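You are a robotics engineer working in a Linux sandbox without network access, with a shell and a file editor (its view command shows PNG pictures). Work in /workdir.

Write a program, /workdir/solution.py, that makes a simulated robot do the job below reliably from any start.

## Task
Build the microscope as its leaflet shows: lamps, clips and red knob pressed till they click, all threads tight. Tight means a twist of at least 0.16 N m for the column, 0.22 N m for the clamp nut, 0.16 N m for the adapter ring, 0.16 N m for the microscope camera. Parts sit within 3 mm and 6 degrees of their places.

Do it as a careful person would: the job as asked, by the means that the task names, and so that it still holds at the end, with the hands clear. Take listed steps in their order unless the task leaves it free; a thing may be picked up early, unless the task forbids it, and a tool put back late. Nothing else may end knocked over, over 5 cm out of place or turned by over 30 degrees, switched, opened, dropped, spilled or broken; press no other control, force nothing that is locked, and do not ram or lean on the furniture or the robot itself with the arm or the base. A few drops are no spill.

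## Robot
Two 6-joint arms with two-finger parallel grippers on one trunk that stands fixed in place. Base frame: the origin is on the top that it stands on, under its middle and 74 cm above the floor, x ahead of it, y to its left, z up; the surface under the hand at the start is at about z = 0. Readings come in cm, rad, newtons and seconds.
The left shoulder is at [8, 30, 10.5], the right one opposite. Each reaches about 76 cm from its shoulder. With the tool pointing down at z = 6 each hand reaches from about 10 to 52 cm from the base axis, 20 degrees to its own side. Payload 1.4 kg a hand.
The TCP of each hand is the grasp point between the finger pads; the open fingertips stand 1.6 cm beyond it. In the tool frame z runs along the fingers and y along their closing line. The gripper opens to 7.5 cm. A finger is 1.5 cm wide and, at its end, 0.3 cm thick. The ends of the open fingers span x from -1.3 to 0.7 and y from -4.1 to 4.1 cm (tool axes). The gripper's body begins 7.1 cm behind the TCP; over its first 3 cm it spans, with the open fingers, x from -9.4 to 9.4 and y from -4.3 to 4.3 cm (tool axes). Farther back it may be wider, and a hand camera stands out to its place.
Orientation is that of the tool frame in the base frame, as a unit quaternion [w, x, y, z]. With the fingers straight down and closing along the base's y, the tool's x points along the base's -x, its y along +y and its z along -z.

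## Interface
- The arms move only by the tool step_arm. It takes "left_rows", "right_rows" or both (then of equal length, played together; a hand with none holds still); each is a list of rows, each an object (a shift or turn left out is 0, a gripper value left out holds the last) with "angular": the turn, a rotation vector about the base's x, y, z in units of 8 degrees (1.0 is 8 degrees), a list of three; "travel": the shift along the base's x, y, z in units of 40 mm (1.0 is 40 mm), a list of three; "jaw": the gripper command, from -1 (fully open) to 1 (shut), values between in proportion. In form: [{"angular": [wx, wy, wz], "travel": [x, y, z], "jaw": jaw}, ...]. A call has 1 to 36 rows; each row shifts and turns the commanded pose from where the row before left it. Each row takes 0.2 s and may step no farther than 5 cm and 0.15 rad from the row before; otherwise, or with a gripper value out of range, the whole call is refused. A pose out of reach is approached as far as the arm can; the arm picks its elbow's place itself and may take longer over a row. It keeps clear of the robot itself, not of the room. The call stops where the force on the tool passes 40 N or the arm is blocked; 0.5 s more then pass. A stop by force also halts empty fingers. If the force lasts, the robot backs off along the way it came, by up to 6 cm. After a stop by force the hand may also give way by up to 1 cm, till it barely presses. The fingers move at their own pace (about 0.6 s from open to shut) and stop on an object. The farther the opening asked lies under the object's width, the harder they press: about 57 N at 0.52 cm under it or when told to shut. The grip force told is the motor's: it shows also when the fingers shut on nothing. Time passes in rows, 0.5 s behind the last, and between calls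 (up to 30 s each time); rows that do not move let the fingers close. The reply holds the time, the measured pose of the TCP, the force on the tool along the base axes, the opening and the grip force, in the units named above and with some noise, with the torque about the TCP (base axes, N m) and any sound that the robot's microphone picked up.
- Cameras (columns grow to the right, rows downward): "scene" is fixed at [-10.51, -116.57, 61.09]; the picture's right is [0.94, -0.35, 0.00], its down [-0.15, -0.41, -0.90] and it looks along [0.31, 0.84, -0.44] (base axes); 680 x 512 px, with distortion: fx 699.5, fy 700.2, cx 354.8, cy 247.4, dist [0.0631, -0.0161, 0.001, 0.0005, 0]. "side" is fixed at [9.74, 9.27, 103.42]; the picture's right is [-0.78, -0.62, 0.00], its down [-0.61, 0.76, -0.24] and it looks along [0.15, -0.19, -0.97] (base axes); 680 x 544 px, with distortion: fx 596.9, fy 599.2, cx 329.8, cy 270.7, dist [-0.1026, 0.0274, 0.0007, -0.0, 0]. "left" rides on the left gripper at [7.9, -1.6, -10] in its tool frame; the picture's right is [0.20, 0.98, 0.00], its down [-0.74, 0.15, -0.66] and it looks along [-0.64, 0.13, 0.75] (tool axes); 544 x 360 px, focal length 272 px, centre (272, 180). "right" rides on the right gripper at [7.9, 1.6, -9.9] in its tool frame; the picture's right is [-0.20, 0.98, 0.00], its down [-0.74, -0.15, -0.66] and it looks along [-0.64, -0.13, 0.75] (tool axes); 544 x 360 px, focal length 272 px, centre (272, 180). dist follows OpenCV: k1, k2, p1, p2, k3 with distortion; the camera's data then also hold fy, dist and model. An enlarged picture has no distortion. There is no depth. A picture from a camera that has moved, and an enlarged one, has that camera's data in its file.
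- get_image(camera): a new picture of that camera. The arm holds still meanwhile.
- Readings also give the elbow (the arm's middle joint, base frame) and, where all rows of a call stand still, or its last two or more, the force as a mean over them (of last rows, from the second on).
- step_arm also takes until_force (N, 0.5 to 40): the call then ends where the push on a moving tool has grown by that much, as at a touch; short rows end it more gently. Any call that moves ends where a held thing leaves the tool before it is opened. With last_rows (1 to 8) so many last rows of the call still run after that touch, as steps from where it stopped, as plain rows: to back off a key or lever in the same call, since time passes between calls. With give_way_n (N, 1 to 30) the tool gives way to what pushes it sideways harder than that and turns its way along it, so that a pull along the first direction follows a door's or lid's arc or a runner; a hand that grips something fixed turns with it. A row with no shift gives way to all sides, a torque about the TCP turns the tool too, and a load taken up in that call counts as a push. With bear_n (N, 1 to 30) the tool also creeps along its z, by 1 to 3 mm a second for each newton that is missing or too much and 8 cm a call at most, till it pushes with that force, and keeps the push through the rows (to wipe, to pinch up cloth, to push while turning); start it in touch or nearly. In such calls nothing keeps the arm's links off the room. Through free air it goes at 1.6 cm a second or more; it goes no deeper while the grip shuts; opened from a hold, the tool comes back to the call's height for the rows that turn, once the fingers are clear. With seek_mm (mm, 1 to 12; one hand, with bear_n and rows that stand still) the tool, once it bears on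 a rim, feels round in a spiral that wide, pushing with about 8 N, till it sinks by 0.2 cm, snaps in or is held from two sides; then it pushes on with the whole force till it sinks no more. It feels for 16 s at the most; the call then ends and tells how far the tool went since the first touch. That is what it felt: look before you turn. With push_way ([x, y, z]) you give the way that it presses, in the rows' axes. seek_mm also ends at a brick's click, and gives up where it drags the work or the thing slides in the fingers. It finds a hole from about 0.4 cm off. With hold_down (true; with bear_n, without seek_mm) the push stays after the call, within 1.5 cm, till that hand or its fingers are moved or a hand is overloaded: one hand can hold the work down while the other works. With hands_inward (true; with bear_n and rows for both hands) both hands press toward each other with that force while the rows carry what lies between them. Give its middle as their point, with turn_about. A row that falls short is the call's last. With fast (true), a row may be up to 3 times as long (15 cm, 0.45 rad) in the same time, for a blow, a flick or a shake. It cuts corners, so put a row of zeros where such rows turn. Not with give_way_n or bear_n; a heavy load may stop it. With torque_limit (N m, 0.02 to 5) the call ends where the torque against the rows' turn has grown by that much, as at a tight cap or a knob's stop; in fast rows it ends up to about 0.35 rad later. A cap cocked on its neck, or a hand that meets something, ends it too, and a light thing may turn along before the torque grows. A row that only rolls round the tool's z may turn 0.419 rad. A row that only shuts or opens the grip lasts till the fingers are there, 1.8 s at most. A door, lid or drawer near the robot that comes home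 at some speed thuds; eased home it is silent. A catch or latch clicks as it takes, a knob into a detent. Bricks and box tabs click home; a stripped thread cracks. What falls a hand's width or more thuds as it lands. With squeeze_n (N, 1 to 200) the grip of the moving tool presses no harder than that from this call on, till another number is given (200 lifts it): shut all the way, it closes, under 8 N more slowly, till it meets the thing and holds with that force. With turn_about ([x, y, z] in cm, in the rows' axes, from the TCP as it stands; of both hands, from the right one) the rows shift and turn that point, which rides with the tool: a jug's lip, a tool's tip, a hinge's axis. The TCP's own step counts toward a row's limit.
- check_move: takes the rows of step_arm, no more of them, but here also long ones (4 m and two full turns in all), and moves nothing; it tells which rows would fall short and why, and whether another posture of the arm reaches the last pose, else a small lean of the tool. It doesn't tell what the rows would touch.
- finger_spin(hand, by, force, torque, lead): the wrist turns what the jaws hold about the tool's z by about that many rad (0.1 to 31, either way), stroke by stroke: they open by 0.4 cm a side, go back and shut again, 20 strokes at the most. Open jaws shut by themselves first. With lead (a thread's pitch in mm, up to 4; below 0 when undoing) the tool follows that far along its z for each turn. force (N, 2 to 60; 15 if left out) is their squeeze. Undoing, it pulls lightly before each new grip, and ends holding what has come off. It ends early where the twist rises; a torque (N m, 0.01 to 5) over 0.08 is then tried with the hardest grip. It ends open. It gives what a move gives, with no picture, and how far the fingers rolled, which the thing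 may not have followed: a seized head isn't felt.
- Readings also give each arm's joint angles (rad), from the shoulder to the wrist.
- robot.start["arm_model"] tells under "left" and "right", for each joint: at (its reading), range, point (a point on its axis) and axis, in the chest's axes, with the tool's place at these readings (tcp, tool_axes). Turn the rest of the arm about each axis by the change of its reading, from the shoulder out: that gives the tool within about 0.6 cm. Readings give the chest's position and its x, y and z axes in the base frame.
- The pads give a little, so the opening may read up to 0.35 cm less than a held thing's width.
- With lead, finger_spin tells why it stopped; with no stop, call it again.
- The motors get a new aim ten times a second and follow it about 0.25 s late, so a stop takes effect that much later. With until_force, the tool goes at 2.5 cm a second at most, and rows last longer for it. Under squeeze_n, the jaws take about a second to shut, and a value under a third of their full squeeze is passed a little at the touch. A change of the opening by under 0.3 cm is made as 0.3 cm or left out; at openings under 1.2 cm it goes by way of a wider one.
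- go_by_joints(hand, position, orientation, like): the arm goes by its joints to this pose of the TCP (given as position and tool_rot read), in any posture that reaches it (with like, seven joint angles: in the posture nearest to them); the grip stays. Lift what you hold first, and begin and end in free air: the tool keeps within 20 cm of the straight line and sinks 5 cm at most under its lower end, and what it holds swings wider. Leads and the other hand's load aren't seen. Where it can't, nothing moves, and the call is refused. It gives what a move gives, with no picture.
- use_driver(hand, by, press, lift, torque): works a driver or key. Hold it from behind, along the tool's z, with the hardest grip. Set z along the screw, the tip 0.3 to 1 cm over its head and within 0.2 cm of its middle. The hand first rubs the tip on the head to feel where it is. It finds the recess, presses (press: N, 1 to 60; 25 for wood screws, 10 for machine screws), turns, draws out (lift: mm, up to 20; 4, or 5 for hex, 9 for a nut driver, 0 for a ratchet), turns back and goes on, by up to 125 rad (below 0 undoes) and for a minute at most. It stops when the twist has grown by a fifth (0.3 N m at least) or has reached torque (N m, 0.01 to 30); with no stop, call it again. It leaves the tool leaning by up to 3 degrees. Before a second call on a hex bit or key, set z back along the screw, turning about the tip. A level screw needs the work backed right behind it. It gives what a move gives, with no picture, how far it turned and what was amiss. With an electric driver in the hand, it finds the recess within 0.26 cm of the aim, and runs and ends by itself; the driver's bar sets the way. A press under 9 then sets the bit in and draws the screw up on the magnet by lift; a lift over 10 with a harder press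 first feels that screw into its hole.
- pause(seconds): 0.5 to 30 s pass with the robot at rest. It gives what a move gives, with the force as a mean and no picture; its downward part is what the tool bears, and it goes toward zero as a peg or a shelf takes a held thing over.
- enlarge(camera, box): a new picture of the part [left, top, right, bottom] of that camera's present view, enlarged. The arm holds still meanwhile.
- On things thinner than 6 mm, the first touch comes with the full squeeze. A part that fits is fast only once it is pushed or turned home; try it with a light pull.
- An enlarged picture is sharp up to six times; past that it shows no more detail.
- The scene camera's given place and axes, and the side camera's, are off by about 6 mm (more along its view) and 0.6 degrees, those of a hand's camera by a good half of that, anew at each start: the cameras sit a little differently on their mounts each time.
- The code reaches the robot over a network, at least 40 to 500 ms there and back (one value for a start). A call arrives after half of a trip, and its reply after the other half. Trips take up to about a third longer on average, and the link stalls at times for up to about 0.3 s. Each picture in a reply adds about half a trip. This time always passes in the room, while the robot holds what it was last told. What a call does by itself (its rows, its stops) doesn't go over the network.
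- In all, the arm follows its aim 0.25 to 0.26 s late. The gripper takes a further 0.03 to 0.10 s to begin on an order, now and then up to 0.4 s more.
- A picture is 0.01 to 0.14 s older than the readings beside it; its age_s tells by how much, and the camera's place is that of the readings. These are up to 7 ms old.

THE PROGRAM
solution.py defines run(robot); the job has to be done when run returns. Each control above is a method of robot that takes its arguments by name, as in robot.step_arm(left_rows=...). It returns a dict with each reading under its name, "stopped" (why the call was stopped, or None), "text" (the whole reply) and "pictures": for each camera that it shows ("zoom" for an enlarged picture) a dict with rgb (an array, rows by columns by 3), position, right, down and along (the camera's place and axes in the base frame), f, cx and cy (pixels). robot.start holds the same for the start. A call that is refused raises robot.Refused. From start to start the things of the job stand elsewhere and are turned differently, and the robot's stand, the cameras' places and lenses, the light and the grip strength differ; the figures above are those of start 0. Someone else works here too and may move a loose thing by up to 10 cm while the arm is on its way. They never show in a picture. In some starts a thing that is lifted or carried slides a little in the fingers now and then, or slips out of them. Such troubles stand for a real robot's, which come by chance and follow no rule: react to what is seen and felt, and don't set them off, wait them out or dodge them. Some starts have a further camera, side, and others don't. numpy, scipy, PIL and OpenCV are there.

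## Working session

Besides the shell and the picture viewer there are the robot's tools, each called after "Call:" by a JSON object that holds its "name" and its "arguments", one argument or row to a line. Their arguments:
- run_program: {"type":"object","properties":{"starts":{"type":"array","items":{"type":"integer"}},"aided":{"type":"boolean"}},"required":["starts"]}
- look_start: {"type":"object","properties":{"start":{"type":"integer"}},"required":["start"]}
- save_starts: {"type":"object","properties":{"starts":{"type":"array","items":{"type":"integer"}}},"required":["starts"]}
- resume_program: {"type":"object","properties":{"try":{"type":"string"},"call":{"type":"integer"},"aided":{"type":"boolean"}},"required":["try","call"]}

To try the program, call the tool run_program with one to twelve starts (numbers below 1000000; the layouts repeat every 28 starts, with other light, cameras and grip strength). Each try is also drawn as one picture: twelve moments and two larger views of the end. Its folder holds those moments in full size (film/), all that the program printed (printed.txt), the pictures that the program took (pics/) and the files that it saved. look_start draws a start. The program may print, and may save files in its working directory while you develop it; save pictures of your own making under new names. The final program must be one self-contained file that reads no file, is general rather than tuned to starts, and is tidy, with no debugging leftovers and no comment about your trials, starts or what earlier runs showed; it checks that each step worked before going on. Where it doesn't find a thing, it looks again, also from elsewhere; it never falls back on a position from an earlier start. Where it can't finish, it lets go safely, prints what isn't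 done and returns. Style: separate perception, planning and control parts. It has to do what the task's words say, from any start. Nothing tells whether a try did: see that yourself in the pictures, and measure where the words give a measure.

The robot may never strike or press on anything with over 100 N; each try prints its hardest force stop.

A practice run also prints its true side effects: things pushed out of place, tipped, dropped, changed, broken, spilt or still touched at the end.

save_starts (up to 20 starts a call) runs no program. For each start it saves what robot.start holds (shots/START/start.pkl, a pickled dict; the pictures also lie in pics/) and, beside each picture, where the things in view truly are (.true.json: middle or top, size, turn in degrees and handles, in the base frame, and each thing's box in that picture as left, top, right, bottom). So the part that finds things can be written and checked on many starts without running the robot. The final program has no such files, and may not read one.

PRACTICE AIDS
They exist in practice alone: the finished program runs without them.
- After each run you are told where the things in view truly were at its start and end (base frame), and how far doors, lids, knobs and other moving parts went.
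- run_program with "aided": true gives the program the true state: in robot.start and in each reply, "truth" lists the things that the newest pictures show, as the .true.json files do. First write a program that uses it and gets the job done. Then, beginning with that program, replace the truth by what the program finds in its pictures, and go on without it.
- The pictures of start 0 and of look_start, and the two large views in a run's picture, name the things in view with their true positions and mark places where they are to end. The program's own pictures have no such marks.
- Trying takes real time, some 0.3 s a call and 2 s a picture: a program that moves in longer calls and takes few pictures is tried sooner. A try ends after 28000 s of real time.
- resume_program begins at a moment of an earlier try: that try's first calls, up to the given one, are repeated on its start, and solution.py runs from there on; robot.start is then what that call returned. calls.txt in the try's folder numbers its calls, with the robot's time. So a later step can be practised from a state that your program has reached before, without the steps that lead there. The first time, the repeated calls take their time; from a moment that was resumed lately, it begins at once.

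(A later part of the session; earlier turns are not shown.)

```bash
cd /workdir && ls && wc -l src/*.py
```

```text
dev
e1.py
e2.py
e3.py
e4.py
e5.py
e6.py
e7.py
e8.py
mont.py
o1.txt
o2.txt
pics
runs
selfcol.pkl
shots
solution.py
src
start0
t1.py
t10.py
t11.py
t12.py
t13.py
t14.py
t15.py
t16.py
t17.py
t18.py
t19.py
t2.py
t20.py
t21.py
t22.py
t23.py
t24.py
t25.py
t26.py
t27.py
t28.py
t29.py
t3.py
t30.py
t31.py
t32.py
t33.py
t34.py
t35.py
t36.py
t37.py
t38.py
t39.py
t4.py
t40.py
t41.py
t42.py
t43.py
t44.py
t45.py
t46.py
t47.py
t48.py
t49.py
t5.py
t50.py
t51.py
t52.py
t53.py
t54.py
t55.py
t56.py
t57.py
t58.py
t59.py
t6.py
t60.py
t61.py
t62.py
t63.py
t64.py
t65.py
t66.py
t67.py
t68.py
t69.py
t7.py
t70.py
t8.py
t9.py
t_kin.py
v
   192 src/a_geometry.py
   236 src/b_solids.py
   198 src/c_kit.py
   188 src/d_sight.py
   191 src/e_belief.py
   310 src/f_find.py
   260 src/g_plan.py
   484 src/h_grasp.py
   192 src/i_control.py
   279 src/j_crew.py
   399 src/k_job.py
   194 src/l_screw.py
   230 src/m_build.py
  3353 total
```

```bash
cd /workdir && cat src/h_grasp.py
```

```text
from g_plan import *

# =====================================================================================
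# Planning, part 2: where each part belongs, and how to hold it on its way there.
# =====================================================================================

PAD = np.array([(x, 0, z) for x in np.arange(-2.5, 0.6, 0.1) for z in np.arange(-0.8, 1.45, 0.1)
                if x > -0.57 - 0.86 * (1.44 - z)])
LEANS = np.arange(-84, 91, 7) * DEG


class Grip:
    """Two opposite faces of a part: their distance, the heights they span, and the fingertips' height.

    Flat faces are met with the hand heading along them; round ones (along is None) from any side.
    A spare grip serves to move the part about or to steady it, but not to put it home.  All is told in a frame that
    is the part's own one turned by some angle about x."""

    leans, slack = LEANS, 1.3

    def __init__(self, width, span, tip, at=(0, 0), along=None, leeway=0, cost=0.0, spare=False, tipped=0):
        self.width, self.span, self.tip, self.at, self.cost, self.spare = width, span, tip, at, cost, spare
        self.along, self.frame = along, pose(turn=rot(EX * tipped * DEG))
        self.middle = apply(self.frame, (*at, tip + 0.5))
        self.opening, self.ajar = min(width + self.slack, OPEN), min(width + 0.9, OPEN)
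        self.round_about = self.opening if along is None else OPEN
        self.headings = DEG * (np.arange(0, 360, 12) if along is None else
                               np.add.outer((along, along + 180), np.arange(-leeway, leeway + 1, 12)).ravel())

    def attitudes(self, attempt):
        """Headings and leans to try; those of each further attempt lie between the ones before."""
        sideways, over = wrap(attempt * np.array([0.382, 0.586]), 1)
        return product(self.headings + sideways * 12 * DEG * (len(self.headings) > 2), self.leans + over * 5 * DEG)

    def tool(self, heading, lean):
        """The tool's pose in the part's frame."""
        turn = tool_turn(heading, lean)
        pad = PAD @ turn.T
        height = pad[:, 2] - pad[:, 2].min() + self.tip
        middle = pad[(height >= self.span[0]) & (height <= self.span[1])].mean(0)
        return self.frame @ pose((*(self.at - middle[:2]), self.tip - pad[:, 2].min()), turn)


class Pinch(Grip):
    """A spare grip on a narrow flange, from the side and with the fingers' straight edges."""

    leans, slack = np.array([83, 88]) * DEG, 2.4

    def tool(self, heading, lean):
        turn = tool_turn(heading, lean)
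        return pose(EZ * self.tip - turn @ (0.58, 0, 0.4), turn)


class Sidelong(Grip):
    """An ordinary grip made for a part that is not upright: the fingertips reach only a little past its axis."""

    leans = np.r_[-139:-40:7, 41:140:7] * DEG

    def __init__(self, grip):
        height = np.clip(grip.tip + 0.6, grip.span[0] + 0.4, grip.span[1] - 0.3)
        super().__init__(grip.width, grip.span, height - 0.5, grip.at, None if grip.width < 1.2 else grip.along, cost=0.5)

    def tool(self, heading, lean):
        turn = tool_turn(heading, lean)
        pad = PAD @ turn.T
        beyond = pad @ unit(turn[:, 2] * (1, 1, 0))
        touching = pad[np.abs(beyond.max() - min(0.33 * self.width, 1.0) - beyond) < 0.08]
        return pose(self.middle - touching.mean(0), turn)


class Thread:
    """The twist (N m) that makes it tight, a squeeze (N) that slips well above that, and what turns along with it.

    The pitch is given where the hand's camera can't see the part go down."""

    def __init__(self, tight, squeeze, drags=None, pitch=0.0):
        self.tight, self.squeeze, self.drags, self.pitch = tight, squeeze, drags, pitch


class Part:
    """joint tells how the part is joined to its host, and seat is its pose on that.

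    Heights over the seat: depth is where it first meets the host, and rest where it stops before it is pressed or
    screwed; from slide it may go the rest of the way by itself.  The first lead of its way down is a loose fit.
    lift is how far it has to rise out of its holder, and play how far its yaw may be off (None: any yaw will do).
    sag is how it tilts (degrees about x and y) as long as it isn't clamped, and snap the push (N) that should make it click."""

    def __init__(self, joint, host, seat, depth, grips, rest=0.0, slide=0.0, lead=0.0, lift=0.0, play=None, weight=0.0,
                 sag=(0, 0), thread=None, snap=28):
        self.thread, self.snap, self.is_poised = thread, snap, slide >= depth
        self.joint, self.host, self.seat, self.depth, self.grips = joint, host, upright(*seat), depth, grips
        self.rest, self.slide, self.lead, self.lift, self.weight = rest, slide, lead, lift, weight
        self.any_yaw, self.play = play is None, np.inf if play is None else play * DEG
        self.sag = pose(EZ * 2.6 * np.hypot(*sag) * DEG, rot(np.r_[sag, 0] * DEG))


def on_stud(z, grips, joint="loose", **options):
    return Part(joint, "base", (*COLUMN_AT, z), 22.56 - z, grips, **options)


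def on_shaft(z, grips, **options):
    return on_stud(z, grips, lead=1.7, **options)


def far_ring(width, height, tip):
    return Grip(width, (0, height), tip, (0, -ARM_LENGTH), cost=0.5, spare=True)


PARTS = {
    "knob": Part("click", "base", (*KNOB_AT, 2.28), 1.04, [Grip(2.22, (0, 1.55), 0.4)], rest=0.24),
    "plate": Part("loose", "base", (*STAGE_AT, 2.0), 0.5,
                  [Grip(5.98, (0, 0.56), z, cost=cost) for z, cost in ((-0.1, 0), (0.25, 2), (0.42, 4))], slide=0.5, lift=0.3),
    **{f"clip {i + 1}": Part("click", "base", (*at, 2.87), 0.7, [Grip(1.14, (0.2, 1.15), 0.42, along=90, leeway=48)],
                             rest=0.1, lift=0.7, play=3, snap=15) for i, at in enumerate(CLIPS_AT)},
    **{f"lamp {i + 1}": Part("click", "base", (*at, 3.19), 1.0, [Grip(1.5, (0, 2.3), 0.95)], rest=0.2, lift=1.0, play=3)
       for i, at in enumerate(LAMPS_AT)},
    "column": Part("thread", "base", (*COLUMN_AT, 2.58), 1.47,
                   [Grip(2.0, (5, 18), z, cost=0.01 * z) for z in (7, 10, 13, 15.5)], rest=0.6, lift=2.0, weight=3.5,
                   thread=Thread(0.16, 50, pitch=0.15)),
    "collar": on_shaft(7.57, [Grip(3.56, (0, 1.18), 0.25)], slide=11),
    "lamp bracket": on_shaft(8.77, [Grip(3.4, (0, 1.96), 0.25), far_ring(6.6, 0.95, 0.25)], slide=10, play=0.8,
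                             sag=(1.3, 0)),
    "spacer": on_shaft(10.77, [Grip(3.0, (0, 4.47), z) for z in (1.2, 2.6)], slide=8),
    "ring light": Part("loose", "lamp bracket", (0, -ARM_LENGTH, 0.28), 0.67, [Grip(5.6, (0, 2.19), 0.95)]),
    "focus arm": on_shaft(15.27, [Grip(3.6, (0, 3.96), z) for z in (0.8, 2.0)] + [far_ring(5.2, 2.96, 0.8)],
                          slide=3, play=0.8, weight=2.0, sag=(1.2, 0)),
    "screen bracket": on_shaft(19.27, [Grip(3.4, (0, 1.56), 0.25)]
                               + [Grip(2.3, (0, 1.76), 0.25, (x, 0), 0, spare=True) for x in (7, 9.5, 12)]
                               + [Grip(1.76, (-1.15, 1.15), -1.1, (x, 0.88), 0, spare=True, tipped=90) for x in (11, 13.5)],
                               play=0.8, sag=(0, 6.5)),
    "washer": on_stud(20.87, [Grip(3.0, (0, 0.28), -0.3)], slide=0.9, lift=0.5, sag=(0, 6.5)),
    "nut": on_stud(21.17, [Grip(3.6, (0.8, 2.1), 0.5)], "thread", rest=0.75, thread=Thread(0.22, 40, "screen bracket")),
    "lens": Part("loose", "focus arm", (0, -ARM_LENGTH, -3.01), 5.97,
                 [Grip(3.42, (6.5, 8.89), 6.75), Pinch(4.4, (5.97, 6.48), 6.2, spare=True)], weight=2.0),
    "adapter": Part("thread", "lens", (0, 0, 8.89), 0.57, [Grip(3.6, (0, 1.78), 0.25), Grip(3.6, (0, 1.78), 0.8, cost=0.6)],
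                    rest=0.25, thread=Thread(0.16, 20)),
    "camera": Part("thread", "adapter", (0, 0, 1.78), 0.57,
                   [Grip(4.8, (1.05, 3.95), z, along=a) for a in (0, 90) for z in (1.2, 2.0, 2.8)], rest=0.25,
                   thread=Thread(0.16, 22, "lens")),
    "monitor": Part("loose", "screen bracket", (9.47, 0, 0.66), 1.1,
                    [Grip(1.4, (0, 7.15), z, (x, 0), 0, cost=0.05 * abs(x))
                     for x in (-4.3, -2, 2, 4.3) for z in (2.5, 3.5, 4.5, 5.4)]
                    + [Grip(7.15, (-0.7, 0.7), -0.35, (x, side * 3.575), 0, spare=True, tipped=side * 90)
                       for x in (-3.5, 0, 3.5) for side in (-1, 1)], lift=1.5, play=3, weight=1.5),
}


def seat_of(belief, name, z=0.0, yaw=0.0):
    return belief.place(PARTS[name].host) @ PARTS[name].seat @ upright(0, 0, z, yaw)


def least_clearance(room, tools, body, limit=1.0):
    """The least clearance over some tool poses; -1 if one is out of reach."""
    postures = [room.reach(tool) for tool in tools]
    if any(q is None for q in postures):
        return -1.0
    least = limit
    for q in postures:
        least = min(least, room.clearance(q, body, limit))
        if least < 0:
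            break
    return least


def way_out(room, tool, body, length=4.5):
    """The pose at the end of the freest straight way out from a tool pose, or None."""
    here, back = least_clearance(room, [tool], body), -tool[:3, 2]
    ahead = unit((tool[:3, 3] - arm_foot(room.hand)) * (1, 1, 0))
    plain = (back, EZ, unit(back + EZ), unit(back * (1, 1, 0)), unit(back * (1, 1, 0.3)), unit(EZ + 0.25 * ahead))
    slanting = [tool[:3, :3] @ unit((np.cos(a), np.sin(a), -z)) for z in (2, 1, 0.5, 0) for a in np.arange(8) * np.pi / 4]
    best, most = None, 0.0
    for far, ways, enough in ((length, plain, 1.2), (0.6 * length, plain, 1.2), (1.6 * length, plain, 0.5),
                              (length, slanting, 1.2), (0.6 * length, slanting, 0.5)):
        for way in ways:
            tools = [shifted(tool, s * way) for s in np.linspace(0, far, 2 + int(far / 0.8))[1:]]
            end = least_clearance(room, tools[-1:], body, 1.6) if way.any() else -1
            if end > most + 0.1 and least_clearance(room, tools, body) > min(here - 0.08, 0.35):
                best, most = tools[-1], end
        if most > enough:
            break
    return best if most > 0.5 else None


class Putting:
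    """How a held part is brought home: its yaw on the seat, how far it slides by itself, and a cost."""

    def __init__(self, room, name, grip, hold, yaw):
        part, self.yaw, self.cost = PARTS[name], yaw, np.inf
        self.tool = seat_of(room.belief, name, 0, yaw) @ hold
        shut, ajar = (hand_body(room.hand, round(min(grip.width + more, OPEN), 1)) for more in (0, 0.9))
        clear = least_clearance(room, [shifted(self.tool, EZ * (part.depth + 1.0))], shut)
        heights = np.linspace(part.depth, 0, 2 + int(part.depth / 0.8)) if part.slide > 1 else (part.depth, part.slide)
        self.slide = np.inf
        for height in heights if clear > 0.15 else ():
            here = least_clearance(room, [shifted(self.tool, EZ * height)], ajar)
            if here < (0.5 if height > part.slide > 1 or self.slide <= part.slide else 0.03):
                break
            self.slide, clear = height, min(clear, here)
        if self.slide <= part.slide:
            room_left = min(joint_room(room.reach(shifted(self.tool, EZ * z))) for z in (self.slide, part.depth + 1.0))
            self.cost = (tight_cost(clear) + 0.15 * self.slide + 4 * max(0, 0.2 - room_left)
                         + (abs(yaw) * shows_yaw(name) if is_makeshift(part, grip) else press_cost(room, part, self.tool)))


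def tight_cost(clearance):
    return 0.25 / (clearance + 0.1)


def press_cost(room, part, tool):
    """A press is firmest where it leaves the soft wrist unloaded."""
    q = room.reach(tool) if part.joint == "click" else None
    return 0.0 if q is None else 8 * np.linalg.norm(weight_torques(room.hand, q)[3:])


def puttings(room, name, grip, hold):
    """The ways to put a part home that is held so (the tool's pose in its frame), the best first."""
    part = PARTS[name]
    yaws = [] if grip.spare else range(0, 360, 12) if part.any_yaw else range(-48, 49, 16) if is_makeshift(part, grip) else [0]
    return sorted([p for p in (Putting(room, name, grip, hold, yaw * DEG) for yaw in yaws) if p.cost < np.inf],
                  key=lambda p: p.cost)


def is_makeshift(part, grip):
    """Whether a grip only gets a part into its socket, to be taken again for turning it true and pressing it."""
    return part.joint == "click" and isinstance(grip, Sidelong)


class Taking:
    """One way for a hand to hold a part."""

    def __init__(self, hand, grip, heading, lean):
        self.hand, self.grip, self.heading, self.lean = hand, grip, heading, lean
        self.hold, self.body = grip.tool(heading, lean), hand_body(hand, round(grip.opening, 1))

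    def cost_at(self, room, place, lift):
        """The cost of taking the part at a place and lifting it; infinite where that can't be done."""
        tool = place @ self.hold
        low, high = room.reach(tool), room.reach(shifted(tool, EZ * lift))
        clear = -1 if low is None or high is None else room.clearance(low, self.body, 0.6)
        if clear < 0.1:
            return np.inf
        return (tight_cost(clear) + self.grip.cost + 0.5 * abs(self.lean - 20 * DEG) + 4 * max(0, 0.2 - joint_room(high))
                + 0.1 * np.abs(low[4:] - (np.pi / 2, 0)).sum() + 0.07 * max(0, -SIDE[self.hand] * tool[1, 3] - 12)
                + 0.8 * max(0, 2 - own_room(self.hand, room.belief.errors[self.hand].read_joints(low))))


@lru_cache(4)
def all_takings(name, attempt, is_lying):
    """The holds in which the open hand is clear of the part itself."""
    grips = PARTS[name].grips + [Sidelong(grip) for grip in PARTS[name].grips if is_lying and not grip.spare]
    takings = [Taking(hand, grip, *attitude) for hand in SIDE for grip in grips for attitude in grip.attitudes(attempt)]
    return [t for t in takings
            if shape_of(name).distance(inv(t.hold), t.body.points, 0.5) > min(0.3, 0.3 * (t.grip.opening - t.grip.width))]


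def ranked(pairs):
    """The (cost, choice) pairs that are possible, the cheapest first."""
    return sorted([pair for pair in pairs if pair[0] < np.inf], key=lambda pair: pair[0])


class Planner:
    """Chooses how to get one part from where it is to its seat; shunned are (hand, tool pose) pairs that have failed."""

    def __init__(self, belief, name, shunned=(), attempt=0):
        self.belief, self.name, self.part, self.onward, self.shunned = belief, name, PARTS[name], {}, shunned
        self.is_stuck, self.tilt = attempt >= 2, tilt_of(belief.place(name))
        self.takings = all_takings(name, attempt, self.tilt > 0.7)
        self.rooms = {hand: Room(belief, hand, other_arm=False) for hand in SIDE}
        self.without = {hand: Room(belief, hand, [name, *belief.riders(name)], other_arm=False) for hand in SIDE}

    def onward_cost(self, taking):
        key = taking.hand, taking.grip, taking.lean, self.part.any_yaw or taking.heading
        if key not in self.onward:
            ways = puttings(self.without[taking.hand], self.name, taking.grip, taking.hold)
            self.onward[key] = ways[0].cost if ways else np.inf
        return self.onward[key]

    def pickings(self, lift):
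        place = self.belief.place(self.name)
        found = ranked((t.cost_at(self.rooms[t.hand], place, lift), t) for t in self.takings)
        return ranked((cost + self.drawback(t, place @ t.hold), t) for cost, t in found)

    def drawback(self, taking, tool):
        """The cost of taking a part unseen, or much as in an attempt that did not come off."""
        eye = apply(tool, CAMERA_MOUNT[taking.hand][:3, 3] - 2 * EZ)
        repeats = [max(0.4 * self.is_stuck, 1 - gap(tool, old)[1] / 0.8) for hand, old in self.shunned if hand == taking.hand]
        return 2.0 * self.without[taking.hand].hides(eye, tool[:3, 3]) + 2.5 * sum(repeats)

    def direct(self):
        """Holds that serve from where the part lies all the way to its seat, and keep well off the robot's body."""
        return ranked((cost + self.onward_cost(t), t) for cost, t in self.pickings(self.part.lift + 1.5)
                      if self.rooms[t.hand].reach(self.belief.place(self.name) @ t.hold, spare=0.8) is not None)

    def first_holds(self, spots):
        """The holds to start with; those that need no change of hold come first, until several attempts have failed."""
        direct = self.direct()[:25]
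        if not self.is_stuck:
            yield from direct
        detours = self.detours(self.pickings(self.part.lift + 1.5), spots)[:25]
        yield from ranked([(cost, way.first) for cost, way in detours] + direct * self.is_stuck)

    def in_place(self):
        """Holds for setting right a part that is on its host already."""
        seat = seat_of(self.belief, self.name, 0, self.part.any_yaw * yaw_of(self.belief.local[self.name]))
        return ranked((cost + t.cost_at(self.without[t.hand], seat, 0) - 0.12 * np.hypot(*t.grip.at)
                       + press_cost(self.without[t.hand], self.part, seat @ t.hold), t) for cost, t in self.pickings(0))

    def finals(self, most, lowest=-np.inf):
        """Some good holds for putting the part home, in which no point of the hand is below a height on the part."""
        takings = [t for t in self.takings if apply(t.hold, t.body.points)[:, 2].min() > lowest]
        return some_of(ranked((self.onward_cost(t), t) for t in takings), most)

    def best_at(self, choices, place, lift):
        return ranked((cost + t.cost_at(self.without[t.hand], place, lift), t) for cost, t in choices)

    def partners(self, first, finals):
        return [(cost, t) for cost, t in finals if t.hand != first.hand and hands_apart(first, t) > 2.4]

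    def rests(self):
        """The ways to set the part aside: upright if it can stand, and on its side if that is how it is."""
        rests, up = [poses[0] for poses in any_way(self.name)], self.belief.place(self.name)[2, :3]
        lying = sorted([rest for rest in rests if 0.7 < tilt_of(rest) < 1.9], key=lambda rest: -rest[2, :3] @ up)
        return [rest for rest in rests if is_standing(rest)] + lying[:int(self.tilt > 0.7)]

    def by_table(self, firsts, seconds, spots):
        """Ways to set the part aside with one of the first holds, so that it can be taken with one of the second."""
        firsts, found, rests = some_of(firsts, 40), [], self.rests()
        skin, tree = shape_of(self.name).skin(1.0), self.without["left"].trees[0][0]
        for spot in spots if seconds else ():
            for rest, yaw in product(rests, np.arange(0, 360, 30) * DEG):
                place = upright(*spot, 0, yaw) @ rest
                if tree.query(apply(place, skin), distance_upper_bound=4)[0].min() > 3:
                    down = self.best_at(firsts, place, 3)
                    up = self.best_at(seconds, place, 3) if down else []
                    cost = down[0][0] + up[0][0] + 2 / len(up) + 0.5 * tilt_of(rest) if up else np.inf
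                    found += [(cost, Detour(down[0][1], place))] if up else []
            if len(found) > 25:
                break
        return found

    def resting_places(self, taking, spots):
        return ranked(self.by_table([(0.0, taking)], [(0.0, taking)], spots))

    def by_hand(self, firsts):
        """Ways to pass the part from one of the first holds to the other hand."""
        finals, found = self.finals(12), []
        partners = {first: self.partners(first, finals) for _, first in firsts}
        firsts = [(cost, first) for cost, first in firsts if partners[first]]
        for _ in range(2000 if firsts else 0):
            place = upright(*RANDOM.uniform((16, -32, 6, 0), (42, 26, 18, 2 * np.pi)))
            place = place @ pose(turn=rot(EY * RANDOM.uniform(-0.6, 0.6)))
            for cost, first in self.best_at([firsts[i] for i in RANDOM.permutation(len(firsts))[:6]], place, 1)[:1]:
                for more, final in self.best_at(partners[first], place, 1)[:1]:
                    postures = {t.hand: joints_for(t.hand, place @ t.hold) for t in (first, final)}
                    bodies = {t.hand: t.body.holding(shape_of(self.name), inv(t.hold)) for t in (first, final)}
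                    if min(arms_apart(self.belief, postures),
                           *[self.without[hand].clearance(postures[hand], bodies[hand]) for hand in SIDE]) > 2.0:
                        found.append((cost + more + 0.3 * tilt_of(place), Detour(first, place, final)))
            if len(found) > 25:
                break
        return found

    def detours(self, firsts, spots):
        """Ways to get from one of the first holds to a final one, if need be by table and then from hand to hand."""
        found = self.by_table(firsts, self.finals(90, 0.13), spots) + self.by_hand(firsts)
        if not found:
            finals = self.finals(6)
            givers = [(0.0, t) for t in self.takings if abs(t.lean - 0.2) < 0.5 and self.partners(t, finals)]
            found = self.by_table(firsts, [givers[i] for i in thinned(len(givers), 90)], spots)
        return ranked(found)


class Detour:
    """A change of hold: the first hold brings the part to a place, on the table or within the taker's reach."""

    def __init__(self, first, place, taker=None):
        self.first, self.place, self.taker = first, place, taker


def some_of(choices, most):
    """A sample of the better choices."""
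    return [choices[i] for i in thinned(min(len(choices), 5 * most), most)]


def hands_apart(first, second):
    points = apply(inv(first.hold) @ second.hold, second.body.points)
    opening = round(first.grip.opening, 1)
    return min(shape.distance(np.eye(4), points, 5.0)
               for shape in (fingers_shape(opening), palm_shape(opening), camera_shape(first.hand)))


def arms_apart(belief, postures, openings=None):
    left, right = (belief.arm_things(hand, postures[hand], openings and openings[hand]) for hand in SIDE)
    points = np.vstack([apply(place, shape.skin(1.3)) for shape, place in left])
    return min(shape.distance(place, points, 5.0) for shape, place in right)


class Turning:
    """The longest stroke that a hand can make round a seated part: its first heading and its length."""

    def __init__(self, room, name, grip, lean):
        self.belief, self.name, self.hand, self.grip, self.lean = room.belief, name, room.hand, grip, lean
        self.body, self.whole = hand_body(room.hand, round(grip.round_about, 1)), self
        self.first, self.facing, angles = 0.0, yaw_of(seat_of(self.belief, name)), np.arange(0, 360, 6) * DEG
        free = [room.reach(tool, 0.1) is not None and room.reach(shifted(tool, EZ), 0.07) is not None
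                and least_clearance(room, [tool], self.body) > 0.5 for tool in map(self.tool, angles)]
        start, count = longest_run(free * 2)
        self.length = min(count - 1, 24) * 6 * DEG
        self.first = self.heading((start + (count - 1) / 2) * 6 * DEG - self.length / 2)

    @property
    def cost(self):
        return self.grip.cost + 0.5 * abs(self.lean - 30 * DEG) - self.length

    @property
    def is_useful(self):
        """A square part can be gripped afresh only a quarter turn back."""
        return self.length > (29 if is_round(self.name) else 95) * DEG

    def heading(self, angle):
        return self.first - angle

    def tool(self, angle, height=0.0):
        """The tool's pose at an angle along the stroke, which keeps its headings when the seat swings."""
        seat = seat_of(self.belief, self.name, height)
        return seat @ upright(0, 0, 0, self.facing - yaw_of(seat)) @ self.grip.tool(self.heading(angle), self.lean)

    def arc(self, start, end, height=0.0):
        return [self.tool(angle, height) for angle in np.linspace(start, end, 2 + int(abs(end - start) / (7.9 * DEG)))]

    def beside(self, helper, opening):
        """The longest part of the stroke that keeps clear of the other arm; a square part is kept hold of meanwhile."""
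        angles, part, other = np.arange(0, self.length + 0.01, 12 * DEG), copy(self), OTHER[self.hand]
        own, margin = (self.grip.round_about, 2.4) if is_round(self.name) else (self.grip.width, 1.75)
        free = [arms_apart(self.belief, {self.hand: joints_for(self.hand, self.tool(angle)), other: helper},
                           {self.hand: own, other: opening}) > margin for angle in angles]
        if not all(free):
            start, count = longest_run(free)
            part.first, part.length = self.heading(angles[start]), (count - 1) * 12 * DEG
        return part


def longest_run(flags):
    """Where the longest run of true flags begins, and its length."""
    runs = [[*flags, False].index(False, i) - i for i in range(len(flags))]
    return int(np.argmax(runs)), max(runs)


def turnings(belief, name):
    """The ways to turn a part on its thread, the best first."""
    found = []
    for hand in SIDE:
        room = Room(belief, hand, [name], other_arm=False)
        for grip in {grip.tip: grip for grip in PARTS[name].grips}.values():
            for lean in grip.leans[grip.leans > 0]:
                skin = hand_body(hand, round(grip.round_about, 1)).points
                if all(shape_of(name).distance(upright(0, 0, 0, yaw), apply(grip.tool(0, lean), skin), 1.0) > 0.3
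                       for yaw in (0, np.pi / 4)):
                    found.append(Turning(room, name, grip, lean))
    return sorted([turning for turning in found if turning.is_useful], key=lambda turning: turning.cost)


def steadied_turnings(belief, name, planner):
    """Ways to turn a part, each with a hold of the other hand on what would turn along."""
    held, found = PARTS[name].thread.drags, []
    holds, ways = planner(held).in_place(), turnings(belief, name)
    for hand in SIDE:
        best = sorted([way for way in ways if way.hand == hand], key=lambda way: -way.grip.tip)[:4]
        for cost, taking in some_of([(cost, t) for cost, t in holds if t.hand != hand and t.grip.spare], 50):
            helper = joints_for(taking.hand, belief.place(held) @ taking.hold)
            parts = [way.beside(helper, taking.grip.ajar) for way in best]
            found += [(part.cost + 0.3 * cost, (part, taking)) for part in parts if part.length > 29 * DEG]
    return ranked(found)


def anchorings(belief, planner):
    """Holds of the right hand on the screen bracket that leave the left one room at the focus arm."""
    def postures(name, hand):
        return [(cost, t, joints_for(hand, belief.place(name) @ t.hold))
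                for cost, t in planner(name).in_place() if t.hand == hand and t.grip.spare]

    rings = postures("focus arm", "left")[:3]
    return [(cost, t) for cost, t, q in postures("screen bracket", "right")[:40]
            if any(arms_apart(belief, {"left": ring, "right": q}, dict(left=OPEN, right=t.grip.width)) > 3.5 for _, _, ring in rings)]
```

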